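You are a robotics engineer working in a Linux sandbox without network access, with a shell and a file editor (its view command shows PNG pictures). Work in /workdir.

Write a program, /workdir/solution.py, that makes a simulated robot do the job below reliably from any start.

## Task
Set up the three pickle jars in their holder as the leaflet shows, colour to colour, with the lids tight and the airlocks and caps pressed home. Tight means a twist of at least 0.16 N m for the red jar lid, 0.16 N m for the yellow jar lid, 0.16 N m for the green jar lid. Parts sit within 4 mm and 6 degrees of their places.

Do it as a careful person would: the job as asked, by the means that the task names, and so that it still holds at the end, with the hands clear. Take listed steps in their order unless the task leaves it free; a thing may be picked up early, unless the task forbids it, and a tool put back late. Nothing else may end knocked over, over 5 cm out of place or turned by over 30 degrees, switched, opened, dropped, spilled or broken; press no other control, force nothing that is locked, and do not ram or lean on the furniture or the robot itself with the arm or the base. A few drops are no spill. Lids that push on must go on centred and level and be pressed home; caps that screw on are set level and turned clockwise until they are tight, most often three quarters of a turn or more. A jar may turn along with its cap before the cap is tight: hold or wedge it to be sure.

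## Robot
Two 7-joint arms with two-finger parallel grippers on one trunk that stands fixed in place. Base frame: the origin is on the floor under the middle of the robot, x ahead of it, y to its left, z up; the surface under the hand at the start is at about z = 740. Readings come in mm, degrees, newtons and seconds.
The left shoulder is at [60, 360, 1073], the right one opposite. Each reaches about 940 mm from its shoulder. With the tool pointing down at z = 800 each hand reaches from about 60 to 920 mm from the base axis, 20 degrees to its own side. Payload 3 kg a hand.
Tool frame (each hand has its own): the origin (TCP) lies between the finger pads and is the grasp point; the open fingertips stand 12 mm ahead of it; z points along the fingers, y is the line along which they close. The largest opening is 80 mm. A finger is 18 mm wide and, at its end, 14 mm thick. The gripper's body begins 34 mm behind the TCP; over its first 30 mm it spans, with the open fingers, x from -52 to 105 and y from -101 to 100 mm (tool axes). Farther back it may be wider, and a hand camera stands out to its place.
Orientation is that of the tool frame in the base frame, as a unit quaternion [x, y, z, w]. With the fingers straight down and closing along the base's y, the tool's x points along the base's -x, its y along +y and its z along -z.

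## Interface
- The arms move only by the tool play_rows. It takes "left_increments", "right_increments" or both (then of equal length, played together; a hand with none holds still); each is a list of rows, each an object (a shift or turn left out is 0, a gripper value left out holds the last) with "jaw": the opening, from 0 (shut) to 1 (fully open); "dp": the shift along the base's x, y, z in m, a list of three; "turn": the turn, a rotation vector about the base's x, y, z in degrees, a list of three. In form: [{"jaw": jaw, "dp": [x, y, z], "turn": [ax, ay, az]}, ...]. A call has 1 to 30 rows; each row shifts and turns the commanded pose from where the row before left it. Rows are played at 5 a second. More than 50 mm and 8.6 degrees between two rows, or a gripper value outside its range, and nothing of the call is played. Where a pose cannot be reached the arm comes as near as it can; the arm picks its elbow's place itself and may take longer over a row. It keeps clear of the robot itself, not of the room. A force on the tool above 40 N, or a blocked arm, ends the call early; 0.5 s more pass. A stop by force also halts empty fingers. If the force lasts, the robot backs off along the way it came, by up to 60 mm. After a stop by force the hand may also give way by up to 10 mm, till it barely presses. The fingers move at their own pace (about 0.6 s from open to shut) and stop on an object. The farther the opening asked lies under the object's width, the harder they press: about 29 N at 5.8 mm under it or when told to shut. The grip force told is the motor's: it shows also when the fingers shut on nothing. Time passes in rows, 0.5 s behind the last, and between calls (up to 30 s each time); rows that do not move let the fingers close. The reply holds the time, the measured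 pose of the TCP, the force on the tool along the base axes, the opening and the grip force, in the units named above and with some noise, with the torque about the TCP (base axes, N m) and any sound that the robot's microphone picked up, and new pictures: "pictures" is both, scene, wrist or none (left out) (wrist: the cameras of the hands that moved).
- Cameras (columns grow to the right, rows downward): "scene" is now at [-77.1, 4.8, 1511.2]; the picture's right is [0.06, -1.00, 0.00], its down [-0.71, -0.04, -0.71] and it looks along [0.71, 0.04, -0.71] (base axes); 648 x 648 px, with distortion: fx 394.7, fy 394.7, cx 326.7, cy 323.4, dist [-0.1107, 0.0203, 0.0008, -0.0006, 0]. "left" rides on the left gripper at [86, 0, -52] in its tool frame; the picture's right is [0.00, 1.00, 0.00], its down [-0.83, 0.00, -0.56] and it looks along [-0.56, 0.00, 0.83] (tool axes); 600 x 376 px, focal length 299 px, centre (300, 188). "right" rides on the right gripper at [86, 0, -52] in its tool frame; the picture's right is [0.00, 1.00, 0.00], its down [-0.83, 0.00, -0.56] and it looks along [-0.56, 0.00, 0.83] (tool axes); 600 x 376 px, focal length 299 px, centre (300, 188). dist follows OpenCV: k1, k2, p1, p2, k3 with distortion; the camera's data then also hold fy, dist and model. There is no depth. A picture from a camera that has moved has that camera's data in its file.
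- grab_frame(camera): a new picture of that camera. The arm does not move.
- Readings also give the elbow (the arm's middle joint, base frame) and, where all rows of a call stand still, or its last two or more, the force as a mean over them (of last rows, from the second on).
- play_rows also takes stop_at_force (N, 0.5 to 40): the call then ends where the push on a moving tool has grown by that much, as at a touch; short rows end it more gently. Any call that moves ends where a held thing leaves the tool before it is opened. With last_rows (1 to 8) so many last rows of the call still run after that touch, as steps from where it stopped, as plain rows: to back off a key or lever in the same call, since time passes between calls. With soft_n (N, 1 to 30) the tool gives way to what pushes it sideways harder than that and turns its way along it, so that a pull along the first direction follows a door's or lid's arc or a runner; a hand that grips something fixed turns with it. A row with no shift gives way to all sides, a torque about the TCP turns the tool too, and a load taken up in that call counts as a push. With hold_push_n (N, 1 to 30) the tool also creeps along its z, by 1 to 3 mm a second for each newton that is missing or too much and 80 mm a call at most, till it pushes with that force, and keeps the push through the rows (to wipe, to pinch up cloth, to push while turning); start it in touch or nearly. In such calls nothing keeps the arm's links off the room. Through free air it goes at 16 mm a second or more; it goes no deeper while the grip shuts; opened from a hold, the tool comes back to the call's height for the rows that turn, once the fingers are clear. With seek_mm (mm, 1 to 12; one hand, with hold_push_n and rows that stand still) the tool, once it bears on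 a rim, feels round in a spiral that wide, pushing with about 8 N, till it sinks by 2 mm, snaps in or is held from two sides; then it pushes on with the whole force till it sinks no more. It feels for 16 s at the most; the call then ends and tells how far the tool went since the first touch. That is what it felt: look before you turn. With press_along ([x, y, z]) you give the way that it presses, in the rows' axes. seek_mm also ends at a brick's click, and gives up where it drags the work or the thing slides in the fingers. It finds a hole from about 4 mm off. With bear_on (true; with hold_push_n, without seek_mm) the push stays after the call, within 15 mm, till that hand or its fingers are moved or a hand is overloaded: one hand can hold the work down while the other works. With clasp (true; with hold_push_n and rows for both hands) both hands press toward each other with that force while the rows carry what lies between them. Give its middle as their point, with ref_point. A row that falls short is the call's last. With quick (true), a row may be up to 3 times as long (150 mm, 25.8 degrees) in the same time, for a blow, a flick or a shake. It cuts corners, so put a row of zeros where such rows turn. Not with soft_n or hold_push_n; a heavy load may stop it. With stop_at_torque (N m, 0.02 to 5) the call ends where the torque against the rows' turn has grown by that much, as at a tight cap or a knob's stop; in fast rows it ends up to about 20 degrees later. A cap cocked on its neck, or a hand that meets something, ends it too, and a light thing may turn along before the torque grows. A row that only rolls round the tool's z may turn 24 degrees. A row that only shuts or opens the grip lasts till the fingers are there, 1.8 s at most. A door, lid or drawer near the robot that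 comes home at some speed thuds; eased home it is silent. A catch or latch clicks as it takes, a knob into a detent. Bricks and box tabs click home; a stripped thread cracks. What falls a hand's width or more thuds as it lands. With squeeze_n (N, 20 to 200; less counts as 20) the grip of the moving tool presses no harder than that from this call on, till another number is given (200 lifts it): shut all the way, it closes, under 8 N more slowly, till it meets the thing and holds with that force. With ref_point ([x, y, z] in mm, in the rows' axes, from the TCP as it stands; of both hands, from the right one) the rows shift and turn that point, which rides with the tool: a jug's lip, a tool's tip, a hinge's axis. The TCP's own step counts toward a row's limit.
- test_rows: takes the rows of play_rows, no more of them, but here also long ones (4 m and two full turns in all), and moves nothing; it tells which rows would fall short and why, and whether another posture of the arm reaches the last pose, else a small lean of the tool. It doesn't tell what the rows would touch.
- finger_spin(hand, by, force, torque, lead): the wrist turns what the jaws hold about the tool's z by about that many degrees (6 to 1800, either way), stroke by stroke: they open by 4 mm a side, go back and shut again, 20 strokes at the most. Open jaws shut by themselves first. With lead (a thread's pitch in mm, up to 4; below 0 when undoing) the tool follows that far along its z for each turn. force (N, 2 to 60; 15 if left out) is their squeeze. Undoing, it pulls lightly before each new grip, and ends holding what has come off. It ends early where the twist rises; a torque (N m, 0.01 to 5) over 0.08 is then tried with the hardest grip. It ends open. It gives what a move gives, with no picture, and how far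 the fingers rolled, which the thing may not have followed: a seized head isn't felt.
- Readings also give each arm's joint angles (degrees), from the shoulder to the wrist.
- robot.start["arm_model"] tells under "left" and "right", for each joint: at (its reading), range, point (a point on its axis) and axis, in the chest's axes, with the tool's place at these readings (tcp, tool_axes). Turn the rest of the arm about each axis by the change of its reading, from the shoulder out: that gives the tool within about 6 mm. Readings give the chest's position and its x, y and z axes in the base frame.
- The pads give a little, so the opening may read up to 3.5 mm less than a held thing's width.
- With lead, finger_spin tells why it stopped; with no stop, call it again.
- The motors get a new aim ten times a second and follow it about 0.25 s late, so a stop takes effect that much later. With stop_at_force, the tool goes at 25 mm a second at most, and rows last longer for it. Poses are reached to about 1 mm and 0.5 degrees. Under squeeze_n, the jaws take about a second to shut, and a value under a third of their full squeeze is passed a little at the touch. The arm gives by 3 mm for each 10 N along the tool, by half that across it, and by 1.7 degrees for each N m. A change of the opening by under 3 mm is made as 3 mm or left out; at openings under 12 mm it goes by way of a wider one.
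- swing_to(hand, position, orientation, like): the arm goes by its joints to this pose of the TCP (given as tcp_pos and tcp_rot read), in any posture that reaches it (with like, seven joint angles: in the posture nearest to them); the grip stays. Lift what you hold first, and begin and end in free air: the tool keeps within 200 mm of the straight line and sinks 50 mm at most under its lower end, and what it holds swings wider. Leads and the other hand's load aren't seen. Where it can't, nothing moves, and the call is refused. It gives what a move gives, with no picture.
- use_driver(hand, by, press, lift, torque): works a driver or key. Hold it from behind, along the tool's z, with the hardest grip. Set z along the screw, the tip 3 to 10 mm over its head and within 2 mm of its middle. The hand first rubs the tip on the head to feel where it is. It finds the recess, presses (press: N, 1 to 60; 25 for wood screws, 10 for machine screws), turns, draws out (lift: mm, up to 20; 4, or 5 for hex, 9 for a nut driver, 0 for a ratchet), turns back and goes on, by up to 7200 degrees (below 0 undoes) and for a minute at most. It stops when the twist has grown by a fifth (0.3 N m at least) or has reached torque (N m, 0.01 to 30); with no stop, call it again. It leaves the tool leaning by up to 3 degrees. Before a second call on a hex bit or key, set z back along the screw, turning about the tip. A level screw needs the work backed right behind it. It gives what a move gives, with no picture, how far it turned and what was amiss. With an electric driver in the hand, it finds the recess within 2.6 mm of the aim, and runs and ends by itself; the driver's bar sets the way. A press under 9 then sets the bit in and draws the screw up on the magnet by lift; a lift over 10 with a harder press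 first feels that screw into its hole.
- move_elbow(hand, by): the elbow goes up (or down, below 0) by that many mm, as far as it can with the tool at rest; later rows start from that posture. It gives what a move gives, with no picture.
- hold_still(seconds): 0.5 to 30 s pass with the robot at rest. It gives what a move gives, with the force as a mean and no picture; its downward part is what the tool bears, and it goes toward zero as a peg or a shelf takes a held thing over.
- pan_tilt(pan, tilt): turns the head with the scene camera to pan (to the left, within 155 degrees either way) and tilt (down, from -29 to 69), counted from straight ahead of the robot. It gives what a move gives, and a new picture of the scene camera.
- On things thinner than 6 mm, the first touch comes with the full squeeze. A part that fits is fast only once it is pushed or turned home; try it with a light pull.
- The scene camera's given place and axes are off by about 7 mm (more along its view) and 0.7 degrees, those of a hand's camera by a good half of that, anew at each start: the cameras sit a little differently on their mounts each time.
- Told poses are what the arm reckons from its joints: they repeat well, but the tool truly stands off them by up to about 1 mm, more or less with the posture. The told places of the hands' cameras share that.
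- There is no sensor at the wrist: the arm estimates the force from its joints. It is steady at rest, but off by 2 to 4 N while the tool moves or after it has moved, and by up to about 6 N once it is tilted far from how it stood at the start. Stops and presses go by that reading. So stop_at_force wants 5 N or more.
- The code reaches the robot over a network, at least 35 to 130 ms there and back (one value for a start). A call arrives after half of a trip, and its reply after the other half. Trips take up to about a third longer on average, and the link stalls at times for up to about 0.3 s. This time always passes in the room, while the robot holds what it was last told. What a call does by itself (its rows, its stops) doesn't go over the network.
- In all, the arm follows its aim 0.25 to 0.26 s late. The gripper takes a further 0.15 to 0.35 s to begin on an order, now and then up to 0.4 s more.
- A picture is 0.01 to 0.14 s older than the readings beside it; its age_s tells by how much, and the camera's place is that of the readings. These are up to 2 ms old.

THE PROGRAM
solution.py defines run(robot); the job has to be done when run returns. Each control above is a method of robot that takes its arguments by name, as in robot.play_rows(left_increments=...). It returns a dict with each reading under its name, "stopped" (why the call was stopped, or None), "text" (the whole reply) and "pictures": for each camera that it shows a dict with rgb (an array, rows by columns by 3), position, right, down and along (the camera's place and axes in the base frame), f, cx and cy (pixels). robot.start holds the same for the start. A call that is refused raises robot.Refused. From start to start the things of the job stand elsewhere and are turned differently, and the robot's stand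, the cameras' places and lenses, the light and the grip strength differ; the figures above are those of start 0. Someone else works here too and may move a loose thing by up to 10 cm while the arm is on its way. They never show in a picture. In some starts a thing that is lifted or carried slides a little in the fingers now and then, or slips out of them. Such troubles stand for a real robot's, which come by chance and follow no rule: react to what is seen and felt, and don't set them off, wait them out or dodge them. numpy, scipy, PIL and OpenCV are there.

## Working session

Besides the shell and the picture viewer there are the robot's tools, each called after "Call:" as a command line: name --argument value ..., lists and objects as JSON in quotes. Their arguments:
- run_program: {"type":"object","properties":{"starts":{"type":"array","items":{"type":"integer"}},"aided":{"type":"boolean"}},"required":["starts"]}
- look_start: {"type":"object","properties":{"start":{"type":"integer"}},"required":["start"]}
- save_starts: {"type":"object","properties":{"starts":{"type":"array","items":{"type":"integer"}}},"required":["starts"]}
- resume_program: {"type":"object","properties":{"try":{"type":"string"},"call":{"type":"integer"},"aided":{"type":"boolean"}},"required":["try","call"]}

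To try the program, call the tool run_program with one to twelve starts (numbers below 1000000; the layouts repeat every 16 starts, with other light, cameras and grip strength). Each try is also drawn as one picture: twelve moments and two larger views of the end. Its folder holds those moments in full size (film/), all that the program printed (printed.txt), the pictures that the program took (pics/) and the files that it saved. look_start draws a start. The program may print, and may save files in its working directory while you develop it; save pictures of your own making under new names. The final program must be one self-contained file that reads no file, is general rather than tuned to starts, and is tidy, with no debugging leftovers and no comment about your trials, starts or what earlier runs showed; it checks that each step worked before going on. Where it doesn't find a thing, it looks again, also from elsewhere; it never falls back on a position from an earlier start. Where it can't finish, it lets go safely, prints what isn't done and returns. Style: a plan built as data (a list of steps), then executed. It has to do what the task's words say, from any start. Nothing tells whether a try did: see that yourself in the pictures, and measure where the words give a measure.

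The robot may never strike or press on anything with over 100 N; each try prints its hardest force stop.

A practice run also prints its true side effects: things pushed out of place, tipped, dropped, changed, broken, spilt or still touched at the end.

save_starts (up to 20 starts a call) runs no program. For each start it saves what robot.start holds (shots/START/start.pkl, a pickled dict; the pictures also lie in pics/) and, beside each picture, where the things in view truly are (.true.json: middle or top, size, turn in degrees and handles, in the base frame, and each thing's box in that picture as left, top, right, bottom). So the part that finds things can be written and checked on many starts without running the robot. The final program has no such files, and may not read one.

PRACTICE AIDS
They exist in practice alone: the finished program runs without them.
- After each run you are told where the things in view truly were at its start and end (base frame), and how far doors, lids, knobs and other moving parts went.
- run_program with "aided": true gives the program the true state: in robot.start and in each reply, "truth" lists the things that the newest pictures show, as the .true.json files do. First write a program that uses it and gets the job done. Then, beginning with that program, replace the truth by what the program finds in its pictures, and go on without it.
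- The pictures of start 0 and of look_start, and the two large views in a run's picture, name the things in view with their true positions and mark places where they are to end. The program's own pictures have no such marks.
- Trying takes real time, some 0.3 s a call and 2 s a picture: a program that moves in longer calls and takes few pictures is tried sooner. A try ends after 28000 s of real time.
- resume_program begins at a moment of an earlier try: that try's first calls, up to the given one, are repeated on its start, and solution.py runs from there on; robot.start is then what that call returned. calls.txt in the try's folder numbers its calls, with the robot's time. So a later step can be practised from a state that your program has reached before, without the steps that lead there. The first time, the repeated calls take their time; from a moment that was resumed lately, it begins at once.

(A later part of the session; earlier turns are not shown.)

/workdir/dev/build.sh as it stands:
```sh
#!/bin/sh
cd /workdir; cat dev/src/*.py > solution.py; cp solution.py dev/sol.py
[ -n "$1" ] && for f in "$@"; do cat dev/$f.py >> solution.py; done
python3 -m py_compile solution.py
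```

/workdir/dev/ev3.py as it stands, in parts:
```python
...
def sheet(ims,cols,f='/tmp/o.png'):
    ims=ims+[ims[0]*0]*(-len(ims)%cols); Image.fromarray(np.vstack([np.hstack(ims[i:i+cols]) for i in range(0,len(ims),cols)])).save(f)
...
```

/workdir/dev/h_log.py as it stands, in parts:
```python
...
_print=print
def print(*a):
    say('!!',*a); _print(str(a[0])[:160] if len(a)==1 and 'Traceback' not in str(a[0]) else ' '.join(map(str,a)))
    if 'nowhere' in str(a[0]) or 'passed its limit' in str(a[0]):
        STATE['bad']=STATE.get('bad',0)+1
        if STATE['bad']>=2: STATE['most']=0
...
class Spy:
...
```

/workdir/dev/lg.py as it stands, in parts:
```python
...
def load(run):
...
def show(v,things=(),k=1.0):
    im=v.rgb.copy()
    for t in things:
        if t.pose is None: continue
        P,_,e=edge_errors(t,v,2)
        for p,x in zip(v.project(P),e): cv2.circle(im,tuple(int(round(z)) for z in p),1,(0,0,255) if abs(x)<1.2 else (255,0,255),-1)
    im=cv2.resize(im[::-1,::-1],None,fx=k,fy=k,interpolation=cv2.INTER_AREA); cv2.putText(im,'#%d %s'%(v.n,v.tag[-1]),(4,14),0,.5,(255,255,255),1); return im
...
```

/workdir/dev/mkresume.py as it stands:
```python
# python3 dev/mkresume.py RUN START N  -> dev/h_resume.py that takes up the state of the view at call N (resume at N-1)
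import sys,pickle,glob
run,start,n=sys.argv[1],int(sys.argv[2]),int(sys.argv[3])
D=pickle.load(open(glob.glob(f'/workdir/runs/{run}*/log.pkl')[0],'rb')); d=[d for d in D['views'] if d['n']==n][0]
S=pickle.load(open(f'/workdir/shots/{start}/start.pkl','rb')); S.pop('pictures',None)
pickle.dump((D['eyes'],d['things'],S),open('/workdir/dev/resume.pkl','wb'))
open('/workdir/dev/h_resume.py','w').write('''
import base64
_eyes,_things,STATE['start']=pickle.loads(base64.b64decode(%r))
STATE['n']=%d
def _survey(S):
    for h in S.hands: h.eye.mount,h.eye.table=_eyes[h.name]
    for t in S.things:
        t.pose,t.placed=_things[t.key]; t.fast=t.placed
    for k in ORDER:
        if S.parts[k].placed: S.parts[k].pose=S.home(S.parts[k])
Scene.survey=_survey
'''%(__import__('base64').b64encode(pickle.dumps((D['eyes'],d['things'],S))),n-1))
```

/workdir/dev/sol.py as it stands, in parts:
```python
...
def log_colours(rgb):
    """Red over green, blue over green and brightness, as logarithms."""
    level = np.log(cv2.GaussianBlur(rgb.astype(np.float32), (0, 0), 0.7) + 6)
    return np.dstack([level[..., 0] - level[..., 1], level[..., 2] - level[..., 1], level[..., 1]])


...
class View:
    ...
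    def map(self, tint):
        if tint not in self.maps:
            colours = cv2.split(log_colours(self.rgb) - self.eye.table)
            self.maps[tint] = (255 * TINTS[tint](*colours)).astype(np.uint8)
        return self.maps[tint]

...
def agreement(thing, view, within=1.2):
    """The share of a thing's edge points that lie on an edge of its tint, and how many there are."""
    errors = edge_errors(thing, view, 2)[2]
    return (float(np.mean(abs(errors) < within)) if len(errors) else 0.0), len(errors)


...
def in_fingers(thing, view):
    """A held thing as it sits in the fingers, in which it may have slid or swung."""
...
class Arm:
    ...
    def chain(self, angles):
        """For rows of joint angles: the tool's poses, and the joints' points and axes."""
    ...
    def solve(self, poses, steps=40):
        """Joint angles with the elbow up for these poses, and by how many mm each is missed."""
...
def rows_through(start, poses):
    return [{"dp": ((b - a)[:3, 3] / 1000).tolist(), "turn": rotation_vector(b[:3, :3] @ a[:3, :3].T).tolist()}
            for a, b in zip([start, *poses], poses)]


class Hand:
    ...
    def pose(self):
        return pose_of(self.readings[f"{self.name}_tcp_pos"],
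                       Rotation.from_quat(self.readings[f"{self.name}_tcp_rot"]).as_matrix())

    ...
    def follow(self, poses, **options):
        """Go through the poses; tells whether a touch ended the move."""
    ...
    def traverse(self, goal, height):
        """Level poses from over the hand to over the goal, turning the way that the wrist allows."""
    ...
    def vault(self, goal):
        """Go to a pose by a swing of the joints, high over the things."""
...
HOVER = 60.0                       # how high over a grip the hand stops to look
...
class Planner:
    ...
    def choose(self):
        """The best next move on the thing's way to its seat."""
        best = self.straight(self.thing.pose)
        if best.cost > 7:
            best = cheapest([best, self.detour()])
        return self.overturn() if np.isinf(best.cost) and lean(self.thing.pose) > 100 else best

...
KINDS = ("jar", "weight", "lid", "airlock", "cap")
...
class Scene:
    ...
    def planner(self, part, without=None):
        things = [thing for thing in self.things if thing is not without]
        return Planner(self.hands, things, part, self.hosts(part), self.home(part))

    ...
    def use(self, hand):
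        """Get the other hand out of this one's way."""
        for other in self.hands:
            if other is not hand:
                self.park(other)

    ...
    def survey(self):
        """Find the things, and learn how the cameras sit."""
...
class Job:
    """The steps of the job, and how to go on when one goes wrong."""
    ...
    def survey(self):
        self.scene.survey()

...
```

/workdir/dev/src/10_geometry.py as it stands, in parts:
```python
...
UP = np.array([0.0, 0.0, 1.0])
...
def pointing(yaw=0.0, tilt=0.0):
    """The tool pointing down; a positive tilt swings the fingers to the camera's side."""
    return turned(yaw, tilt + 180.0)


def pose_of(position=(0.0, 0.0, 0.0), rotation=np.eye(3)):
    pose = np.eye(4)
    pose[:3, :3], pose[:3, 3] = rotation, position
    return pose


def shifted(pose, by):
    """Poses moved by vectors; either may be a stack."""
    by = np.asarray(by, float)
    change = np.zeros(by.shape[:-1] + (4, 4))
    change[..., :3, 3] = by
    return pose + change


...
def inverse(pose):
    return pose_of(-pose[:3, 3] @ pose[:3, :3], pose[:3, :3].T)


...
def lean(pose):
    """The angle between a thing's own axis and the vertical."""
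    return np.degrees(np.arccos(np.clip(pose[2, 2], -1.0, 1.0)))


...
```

View /tmp/a.png

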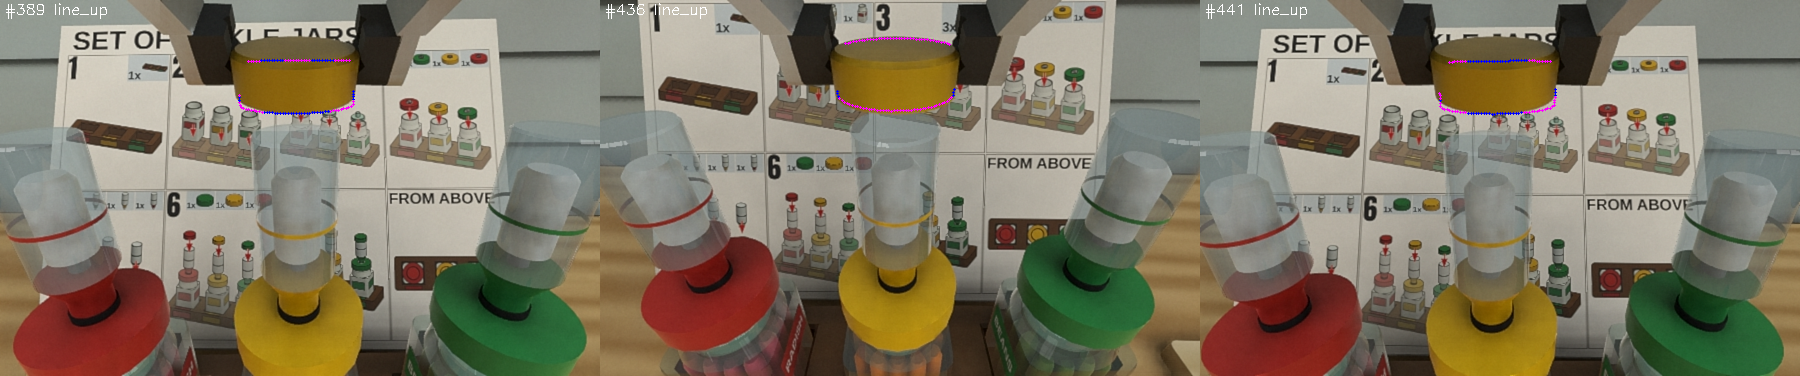

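```bash
cd /workdir; cat > dev/ev20.py <<'E'
# in_fingers and holder verdicts over all logged line_up views
import sys; sys.path.insert(0,'/workdir/dev')
from lg import *
import os
def truth_of(t,v):
    c=[x for x in v.truth or [] if x['name'].split()[-1]==t.kind and (t.kind in('weight','holder') or x['name'].startswith(t.colour))]
    return min(c,key=lambda x:np.linalg.norm(t.middle-x['centre'])) if c else None
def runs(pats=None):
    return [r for p in (pats or ['01[5-9]','0[2-9]']) for r in sorted(glob.glob(f'/workdir/runs/{p}*')) if os.path.exists(r+'/log.pkl')]
if __name__=='__main__':
    rows=[]; ims=[]
    for r in runs(sys.argv[1:]):
        name=os.path.basename(r)
        for v in load(name):
            if v.tag[-1] not in('line_up','set_down') or not v.held: continue
            t=v.T[v.held]; x=truth_of(t,v)
            if x is None: continue
            f=in_fingers(t,v); a,n=agreement(f,v); e=f.middle-x['centre']; e0=t.middle-x['centre']
            rows.append((t.kind,np.linalg.norm(e),abs(lean(f.pose)-x['tilt']),a,np.linalg.norm(e0),abs(lean(t.pose)-x['tilt'])))
            if np.linalg.norm(e)>3 or abs(lean(f.pose)-x['tilt'])>2.5 or a<.65:
                print(name,v.n,t.name,'ag %.2f/%d'%(a,n),'err',e.round(1),'lean %.1f/%d'%(lean(f.pose),x['tilt']),'prior',e0.round(1),'%.1f'%lean(t.pose),'slant %.0f'%(180-lean(inverse(t.pose)@v.tool)))
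                ims.append(show(v,[f],.66))
    for k in KINDS:
        R=np.array([r[1:] for r in rows if r[0]==k]); print(k,len(R),'med',np.median(R,0).round(2),'p90',np.percentile(R,90,axis=0).round(2),'max',R.max(0).round(1))
    if ims: sheet(ims[:20],5)
E
time python3 dev/ev20.py
```

```text
015_start0 289 green weight ag 0.47/83 err [ 1.1 -0.3 -0.5] lean 0.1/0 prior [ 0.2 -2.8  0.3] 0.1 slant 0
015_start0 294 green weight ag 0.44/73 err [0.7 0.8 1.3] lean 0.1/15 prior [0.5 0.7 0.9] 0.1 slant 15
015_start0 299 green weight ag 0.58/83 err [ 1.2 -0.7 -0.3] lean 0.3/1 prior [ 1.5 -0.1 -0.5] 0.3 slant 0
015_start0 304 green weight ag 0.37/70 err [0.8 0.9 1.4] lean 0.3/15 prior [1.1 0.2 1. ] 0.3 slant 15
015_start11 228 yellow weight ag 0.67/78 err [-1.6 -0.8  0.3] lean 0.2/15 prior [-0.6 -1.5  0.6] 0.2 slant 10
015_start11 238 yellow weight ag 0.68/78 err [-1.9 -1.3 -0.2] lean 0.3/15 prior [-0.7 -1.7  0.5] 0.3 slant 10
015_start11 243 yellow weight ag 0.69/91 err [ 1.3  0.5 -0.7] lean 0.1/3 prior [ 3.5 -0.4 -1.5] 0.1 slant 5
015_start11 286 yellow weight ag 0.58/77 err [-2.5 -1.3 -0.1] lean 0.0/15 prior [-1.5 -2.1  1.4] 0.0 slant 10
015_start11 296 yellow weight ag 0.56/75 err [-2.1 -1.  -0.3] lean 0.2/15 prior [-0.2 -2.2  0.7] 0.2 slant 10
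015_start12 321 green weight ag 0.60/83 err [0.4 0.5 0.4] lean 0.4/0 prior [3.3 0.  0.8] 0.4 slant 0
015_start12 326 green weight ag 0.39/83 err [1.9 0.5 1.1] lean 0.1/15 prior [3.1 0.6 0.2] 0.1 slant 15
015_start12 374 red lid ag 0.95/99 err [-1.1  0.3  1.9] lean 2.8/0 prior [-0.4  0.   0.5] 0.1 slant 0
015_start12 376 red lid ag 0.95/98 err [-0.9  0.4  1.5] lean 0.4/3 prior [-1.7 -0.2  2.2] 0.2 slant 3
016_start0 254 green weight ag 0.51/80 err [ 1.2 -0.6 -1.3] lean 0.1/1 prior [-0.1 -0.5 -0.7] 0.1 slant 0
016_start7 157 yellow jar ag 0.00/120 err [ 131.3 -186.6   45.3] lean 0.1/0 prior [ 131.3 -186.6   45.3] 0.1 slant 5
016_start7 303 green weight ag 0.46/76 err [ 1.8  0.5 -0.9] lean 0.4/0 prior [ 2.3  0.3 -0.3] 0.4 slant 0
018_start101 132 red jar ag 0.99/120 err [-0.5  2.1  2.4] lean 0.2/0 prior [-0.1  2.   1.4] 0.3 slant 10
018_start101 209 green weight ag 0.49/79 err [2.2 1.4 0.9] lean 0.5/1 prior [ 2.  -0.4  0.3] 0.5 slant 0
018_start101 211 green weight ag 0.49/79 err [2.1 2.2 1.3] lean 0.4/0 prior [2.2 2.3 0.8] 0.4 slant 0
018_start101 328 yellow airlock ag 0.63/199 err [-1.3  0.4 -0.4] lean 1.3/0 prior [-0.2 -0.1  0.2] 0.1 slant 35
018_start101 330 yellow airlock ag 0.63/199 err [-1.6  0.5  0.2] lean 0.1/1 prior [-1.2  0.9  0.4] 0.4 slant 34
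018_start102 171 yellow weight ag 0.60/80 err [ 1.1  0.9 -1.2] lean 0.3/0 prior [ 1.1 -0.3  0.5] 0.3 slant 0
018_start102 190 red weight ag 0.63/78 err [ 1.4  0.5 -0.8] lean 0.2/0 prior [ 1.5 -1.1  0. ] 0.2 slant 0
018_start102 209 green weight ag 0.62/89 err [ 1.6  1.2 -0.9] lean 0.3/0 prior [ 1.7  0.5 -0.1] 0.3 slant 15
018_start102 384 yellow cap ag 0.56/94 err [ 3.8  1.1 -6.5] lean 11.8/0 prior [ 0.6 -0.5 -1.8] 0.1 slant 20
018_start102 389 yellow cap ag 1.00/48 err [ 2.7 -0.1 -1.7] lean 10.2/12 prior [ 5.2 -0.2 -5.1] 0.2 slant 32
018_start102 436 yellow cap ag 0.56/95 err [ 3.4 -0.1 -5.7] lean 10.9/2 prior [ 2.6 -0.1 -1.6] 0.2 slant 21
018_start102 441 yellow cap ag 1.00/51 err [ 2.6 -0.6 -1.7] lean 10.8/13 prior [ 3.9 -1.1 -5. ] 0.4 slant 32
018_start102 611 yellow cap ag 0.54/92 err [ 4.7 -0.2 -5.5] lean 10.5/2 prior [ 2.7  0.6 -2.2] 0.1 slant 22
018_start102 616 yellow cap ag 1.00/48 err [ 3.2 -0.6 -2. ] lean 10.2/12 prior [ 5.4 -0.7 -5. ] 0.3 slant 32
018_start103 217 yellow weight ag 0.63/78 err [ 1.3 -0.1 -1.4] lean 0.3/1 prior [ 0.6 -1.  -0.5] 0.3 slant 0
018_start103 260 green weight ag 0.47/80 err [ 0.4 -1.3  0.3] lean 0.4/0 prior [ 0.5 -0.6 -0.1] 0.4 slant 0
018_start103 369 yellow airlock ag 0.79/205 err [-1.  -1.3  0.3] lean 2.8/0 prior [-0.8  0.6 -0.1] 0.3 slant 60
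018_start103 371 yellow airlock ag 0.85/206 err [-0.3 -0.8 -0.2] lean 0.4/3 prior [-0.3 -1.7 -0.2] 0.1 slant 58
018_start104 228 green weight ag 0.49/78 err [0.6 1.5 0.7] lean 0.1/0 prior [0.6 1.4 0.3] 0.1 slant 0
018_start104 368 yellow airlock ag 0.00/81 err [0.5 0.2 0.6] lean 0.0/1 prior [0.5 0.2 0.6] 0.0 slant 60
018_start105 390 green weight ag 0.57/83 err [-0.1  1.1 -0.9] lean 0.1/4 prior [1.6 0.2 0.7] 0.1 slant 0
018_start105 522 yellow airlock ag 0.90/109 err [ 0.1 -1.3 -0.3] lean 0.1/3 prior [ 0.4 -1.  -0.4] 0.1 slant 58
018_start106 248 green weight ag 0.44/79 err [ 0.9  0.6 -1. ] lean 0.0/0 prior [ 0.9 -0.8  0.2] 0.0 slant 0
018_start106 250 green weight ag 0.47/76 err [0.9 0.8 0. ] lean 0.0/0 prior [ 0.9  0.9 -0.5] 0.0 slant 0
018_start106 403 yellow airlock ag 0.45/208 err [ 0.  -1.8  0.4] lean 1.9/1 prior [-0.1 -0.8  0.1] 0.2 slant 65
018_start107 222 yellow weight ag 0.68/82 err [ 0.6 -0.7  0.3] lean 0.0/3 prior [ 2.8 -1.2  3.4] 0.0 slant 0
018_start107 224 yellow weight ag 0.61/80 err [ 1.6 -0.4 -0.6] lean 0.2/3 prior [ 0.7 -0.8 -0.8] 0.2 slant 0
018_start107 260 red weight ag 0.58/76 err [ 1.9 -0.2  0.1] lean 0.4/5 prior [-0.2 -0.4  0.6] 0.4 slant 0
018_start108 524 green weight ag 0.56/80 err [ 0.2 -0.4 -0.2] lean 0.3/0 prior [ 0.6 -1.   0.2] 0.3 slant 0
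jar 52 med [1.27 0.27 0.99 0.86 0.22] p90 [2.2  0.62 1.   1.56 0.39] max [232.6   1.2   1.  232.6   0.7]
weight 61 med [1.67 0.31 0.68 1.87 0.31] p90 [ 2.36 14.68  0.87  4.37 14.68] max [ 3.3 15.   0.9  5.7 15. ]
lid 52 med [1.38 0.51 0.95 1.03 0.25] p90 [1.81 1.41 0.98 1.79 0.63] max [2.4 2.8 1.  2.8 2.8]
airlock 54 med [1.13 0.8  0.98 1.13 0.4 ] p90 [1.87 1.51 1.   2.43 2.54] max [2.6 2.9 1.  4.7 5.7]
cap 23 med [1.42 0.34 0.99 1.49 0.26] p90 [6.09 7.2  1.   5.86 9.72] max [ 7.6 11.8  1.   7.4 12.6]
real	0m22.680s
user	0m18.742s
sys	0m1.766s
```

View /tmp/o.png

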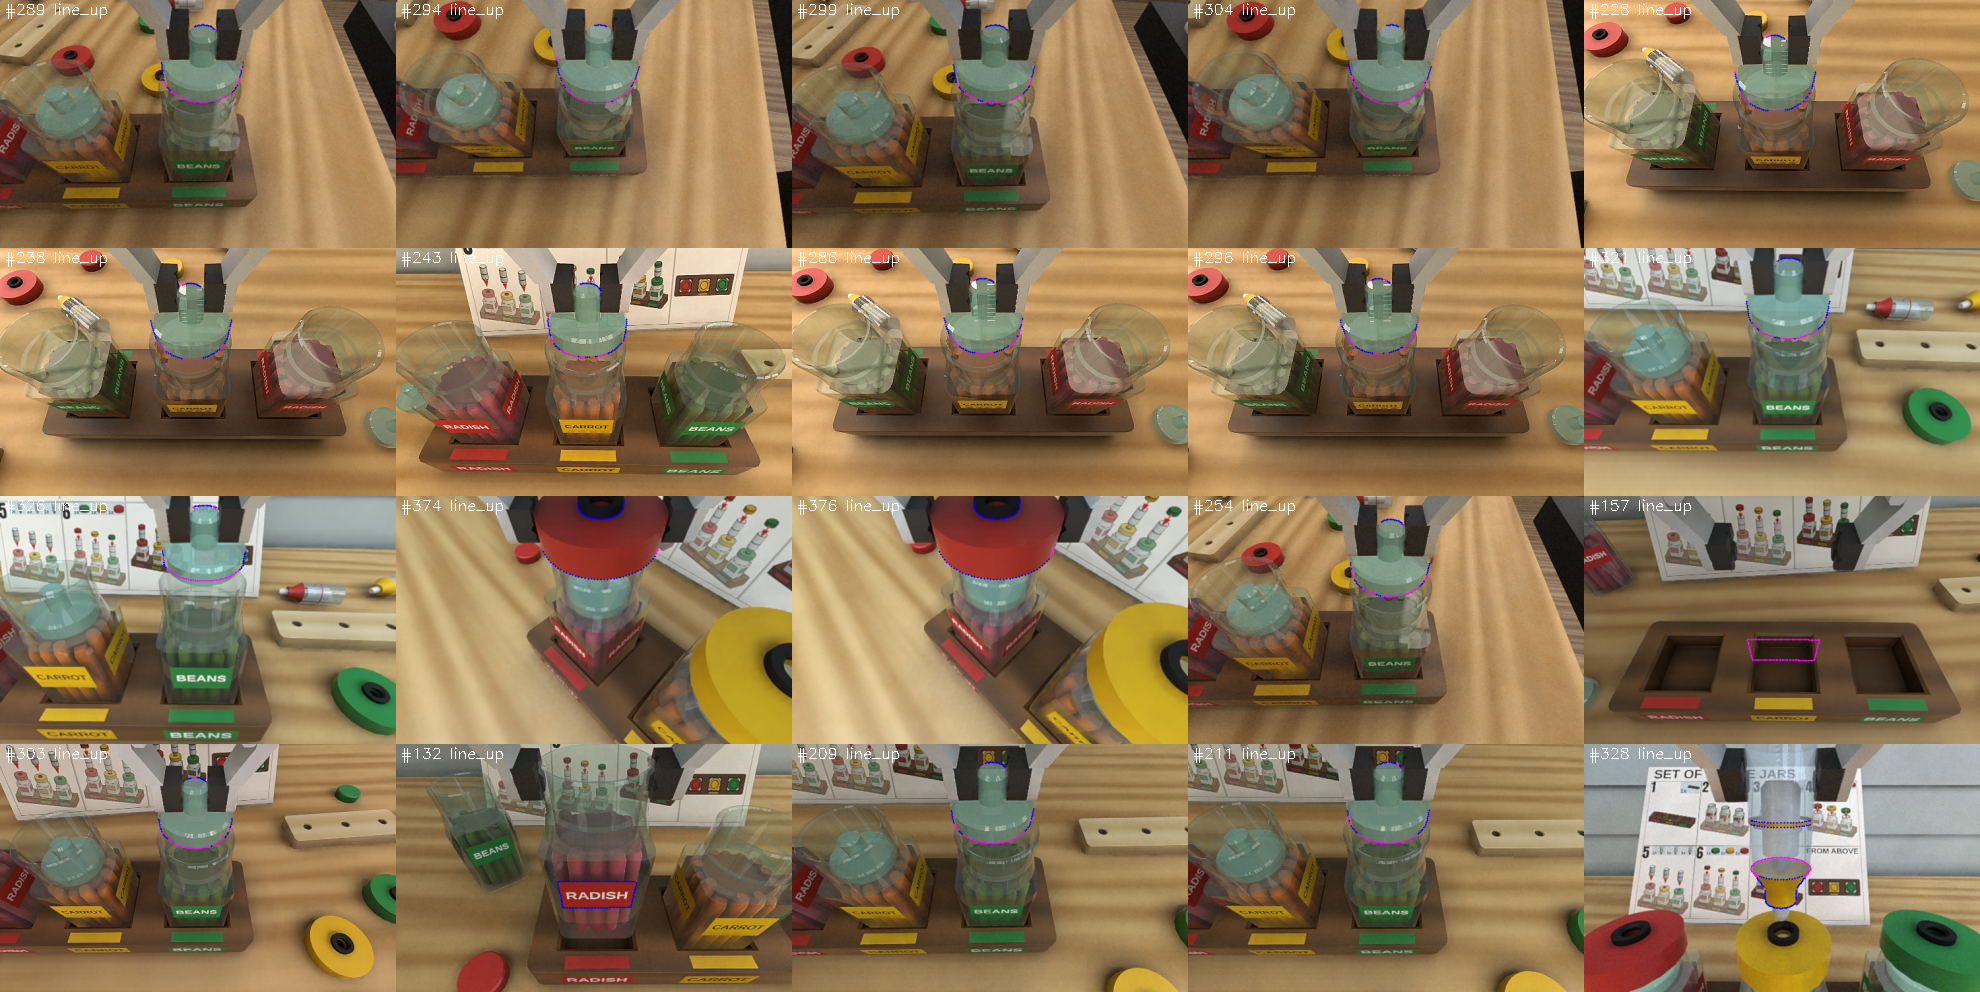

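```bash
cd /workdir; cat > /tmp/t3.py <<'E'
import sys; sys.path.insert(0,'/workdir/dev')
from lg import *
V=load('018_start102'); ims=[]
for v in V:
    if v.n in (384,389,643):
        t=v.T[v.held]; C=log_colours(v.rgb)-v.eye.table
        a=v.rgb[::-1,::-1][10:140,200:400]; m=v.map('yellow')[::-1,::-1][10:140,200:400]
        ims+=[cv2.resize(a,None,fx=3,fy=3),cv2.resize(np.dstack([m]*3),None,fx=3,fy=3),cv2.resize(show(v,[in_fingers(t,v)])[10:140,200:400],None,fx=3,fy=3)]
        if v.n==384: print(v.eye.table); print(np.c_[range(28,70,2),C[::-1,::-1][28:70:2,295].round(2),v.rgb[::-1,::-1][28:70:2,295]])
sheet(ims,3)
E
python3 /tmp/t3.py
```

```text
[ 0.19640005 -0.38027942  4.9382668 ]
[[ 2.80000000e+01 -1.59999996e-01  3.10000002e-01  3.40000004e-01
   1.97000000e+02  1.91000000e+02  1.78000000e+02]
 [ 3.00000000e+01 -1.59999996e-01  3.10000002e-01  3.49999994e-01
   1.99000000e+02  1.92000000e+02  1.79000000e+02]
 [ 3.20000000e+01 -1.59999996e-01  3.10000002e-01  3.60000014e-01
   2.02000000e+02  1.95000000e+02  1.82000000e+02]
 [ 3.40000000e+01 -1.59999996e-01  3.10000002e-01  3.70000005e-01
   2.04000000e+02  1.97000000e+02  1.83000000e+02]
 [ 3.60000000e+01 -1.29999995e-01  2.09999993e-01  7.00000003e-02
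   1.48000000e+02  1.38000000e+02  1.15000000e+02]
 [ 3.80000000e+01 -7.00000003e-02 -9.99999978e-03 -2.59999990e-01
   1.15000000e+02  1.00000000e+02  6.50000000e+01]
 [ 4.00000000e+01 -7.00000003e-02 -3.99999991e-02 -2.50000000e-01
   1.17000000e+02  1.02000000e+02  6.50000000e+01]
 [ 4.20000000e+01 -7.00000003e-02 -3.99999991e-02 -2.59999990e-01
   1.15000000e+02  1.01000000e+02  6.40000000e+01]
 [ 4.40000000e+01 -7.00000003e-02 -7.00000003e-02 -2.59999990e-01
   1.16000000e+02  1.01000000e+02  6.20000000e+01]
 [ 4.60000000e+01 -5.99999987e-02 -9.00000036e-02 -2.39999995e-01
   1.20000000e+02  1.05000000e+02  6.30000000e+01]
 [ 4.80000000e+01 -5.99999987e-02 -1.00000001e-01 -2.39999995e-01
   1.21000000e+02  1.05000000e+02  6.30000000e+01]
 [ 5.00000000e+01 -5.99999987e-02 -1.09999999e-01 -2.30000004e-01
   1.21000000e+02  1.05000000e+02  6.20000000e+01]
 [ 5.20000000e+01 -5.00000007e-02 -1.19999997e-01 -2.39999995e-01
   1.22000000e+02  1.05000000e+02  6.00000000e+01]
 [ 5.40000000e+01 -5.00000007e-02 -1.29999995e-01 -2.39999995e-01
   1.20000000e+02  1.04000000e+02  6.00000000e+01]
 [ 5.60000000e+01 -5.00000007e-02 -1.40000001e-01 -2.50000000e-01
   1.19000000e+02  1.02000000e+02  5.90000000e+01]
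 [ 5.80000000e+01 -3.99999991e-02 -1.70000002e-01 -2.39999995e-01
   1.23000000e+02  1.05000000e+02  5.80000000e+01]
 [ 6.00000000e+01 -1.99999996e-02 -2.70000011e-01 -2.39999995e-01
   1.23000000e+02  1.02000000e+02  5.10000000e+01]
 [ 6.20000000e+01  9.99999978e-03 -5.50000012e-01 -1.29999995e-01
   1.48000000e+02  1.19000000e+02  4.40000000e+01]
 [ 6.40000000e+01  1.99999996e-02 -8.10000002e-01 -1.29999995e-01
   1.47000000e+02  1.17000000e+02  3.10000000e+01]
 [ 6.60000000e+01  2.99999993e-02 -8.29999983e-01 -1.40000001e-01
   1.45000000e+02  1.15000000e+02  3.00000000e+01]
 [ 6.80000000e+01  2.99999993e-02 -8.89999986e-01 -1.29999995e-01
   1.47000000e+02  1.16000000e+02  2.90000000e+01]]
```

View /tmp/o.png

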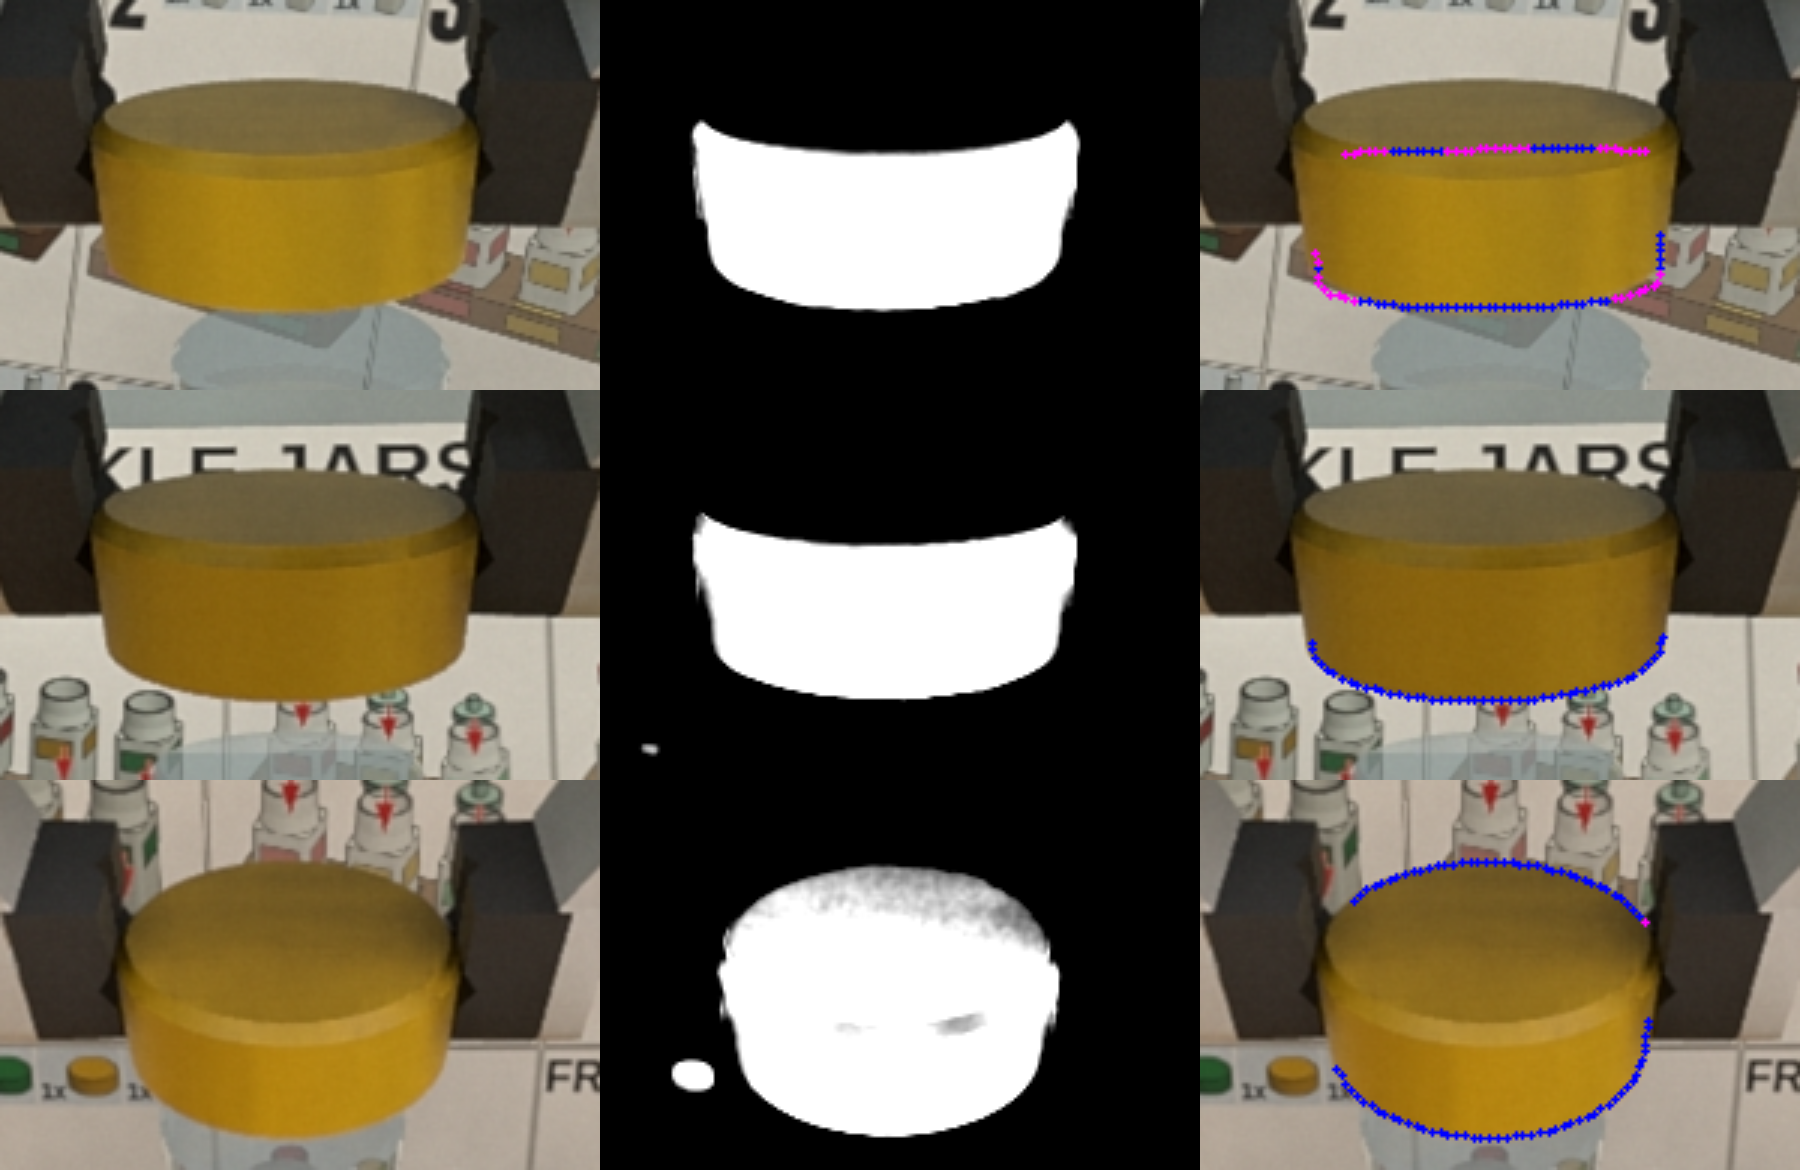

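```bash
cd /workdir; python3 dev/mkresume.py 018_start108 108 698; cat > dev/h_x.py <<'E'

def _x(robot):
    robot=Spy(robot); J=Job(robot); S=J.scene; S.survey()
    p=S.parts['airlock','green']; m=S.planner(p).choose(); h=m.hand; S.use(h)
    goal=shifted(p.pose@m.hold.tool,UP*HOVER); a=h.arm.solve(goal[None])[0]
    _print(h.name,goal.round(2).tolist(),np.degrees(a).round(),h.arm.chain(a)[1].round().tolist())
    def test(poses):
        poses = poses[::-int(np.ceil(len(poses) / 30))][::-1]
        r=robot.test_rows(**{f"{h.name}_increments": rows_through(h.pose, poses)}); _print(r['text'][:500])
    test(h.traverse(goal,1100)+[goal])
    o=S.hands[0]
    for park in ((300,640,1100),(150,700,1150)):
        o.follow([pose_of(park,pointing())]); _print(park,o.readings['left_joint angles'],o.readings['left_elbow'])
        test(h.traverse(goal,1100)+[goal])
    try: h.vault(goal); _print('vault ok',h.readings['right_joint angles'],h.readings['right_elbow'])
    except Trouble as e: _print(e)
run=_x
E
dev/build.sh h_log h_resume h_x
```

```text
(no output)
```

Call:
resume_program --try "018_start108" --call 697 --aided true

```text
start 108: the program ran to its end; ended at 1114 s after 10 calls; force stops 0; side effects: none; picture: runs/020_start108/film.png
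truly, at the start (base frame, mm): oak jar holder middle [649.0, -8.0, 757.0], turned -88.0 degrees; red label jar middle [478.0, 106.0, 799.0], turned 139.0 degrees; glass weight middle [745.0, 445.0, 753.0], turned -5.0 degrees; yellow label jar middle [536.0, 396.0, 799.0], turned -48.0 degrees; glass weight middle [597.0, 283.0, 753.0], turned -58.0 degrees; green label jar middle [774.0, 310.0, 799.0], turned -141.0 degrees; glass weight middle [360.0, 110.0, 753.0], turned -101.0 degrees; red jar lid middle [578.0, -426.0, 750.0], turned 25.0 degrees; red airlock middle [815.0, -265.0, 756.0], turned -93.0 degrees; red airlock cap middle [761.0, 131.0, 746.0], turned -110.0 degrees; yellow jar lid middle [493.0, -308.0, 750.0], turned 180.0 degrees; yellow airlock middle [844.0, -406.0, 756.0], turned -65.0 degrees; yellow airlock cap middle [758.0, -457.0, 746.0], turned 6.0 degrees; green jar lid middle [647.0, -262.0, 750.0], turned 30.0 degrees; green airlock middle [764.0, -96.0, 756.0], turned 89.0 degrees; green airlock cap middle [505.0, 12.0, 746.0], turned 96.0 degrees
truly, at the end (base frame, mm): oak jar holder middle [649.0, -8.0, 757.0], turned -88.0 degrees; red label jar middle [646.0, 87.0, 808.0], turned 92.0 degrees; glass weight middle [646.0, 86.0, 846.0], turned -34.0 degrees; yellow label jar middle [649.0, -8.0, 808.0], turned -87.0 degrees; glass weight middle [648.0, -7.0, 846.0], turned -84.0 degrees; green label jar middle [651.0, -103.0, 808.0], turned 91.0 degrees; glass weight middle [651.0, -103.0, 846.0], turned -131.0 degrees; red jar lid middle [646.0, 87.0, 865.0], turned -16.0 degrees; red airlock middle [646.0, 87.0, 908.0], turned 32.0 degrees; red airlock cap middle [682.0, 279.0, 746.0], turned -93.0 degrees; yellow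 jar lid middle [649.0, -8.0, 865.0], turned 107.0 degrees; yellow airlock middle [649.0, -8.0, 908.0], turned -44.0 degrees; yellow airlock cap middle [758.0, -457.0, 746.0], turned 6.0 degrees; green jar lid middle [651.0, -103.0, 865.0], turned -44.0 degrees; green airlock middle [408.0, 227.0, 756.0], turned 83.0 degrees; green airlock cap middle [505.0, 12.0, 746.0], turned 96.0 degrees
right [[0.86, -0.12, 0.5, 388.42], [-0.11, -0.99, -0.06, 229.68], [0.5, 0.0, -0.87, 816.0], [0.0, 0.0, 0.0, 1.0]] [[ 71.  41.  -7. 102. -43.  37. -72.]] [[[60.0, -360.0, 1073.0], [60.0, -360.0, 1073.0], [126.0, -166.0, 1313.0], [156.0, -110.0, 1260.0], [298.0, 157.0, 1009.0], [298.0, 157.0, 1009.0], [339.0, 236.0, 903.0]]]
right hand would fall short: row 20, 21, 22, 23, 24, 25, 26, 27 (row 20: the arm would meet the other arm; short by 10.0 mm and 2.0 degrees; another posture of the arm reaches the last pose)
(300, 640, 1100) [-109.0, -52.8, 47.8, 143.8, 37.1, 80.3, -82.8] [188.9, 173.9, 1307.9]
right hand would fall short: row 21, 22, 23, 24, 25, 26, 27 (row 21: the arm would meet the other arm; short by 29.0 mm and 7.0 degrees; another posture of the arm reaches the last pose)
(150, 700, 1150) [-118.9, -46.9, 33.4, 141.1, 24.0, 81.5, -98.5] [189.0, 220.9, 1339.1]
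right hand would fall short: row 21, 22, 23, 24, 25, 26, 27 (row 21: the arm would meet the other arm; short by 10.0 mm and 2.0 degrees; another posture of the arm reaches the last pose)
swing_to was refused: it found no way there; nothing moved
```

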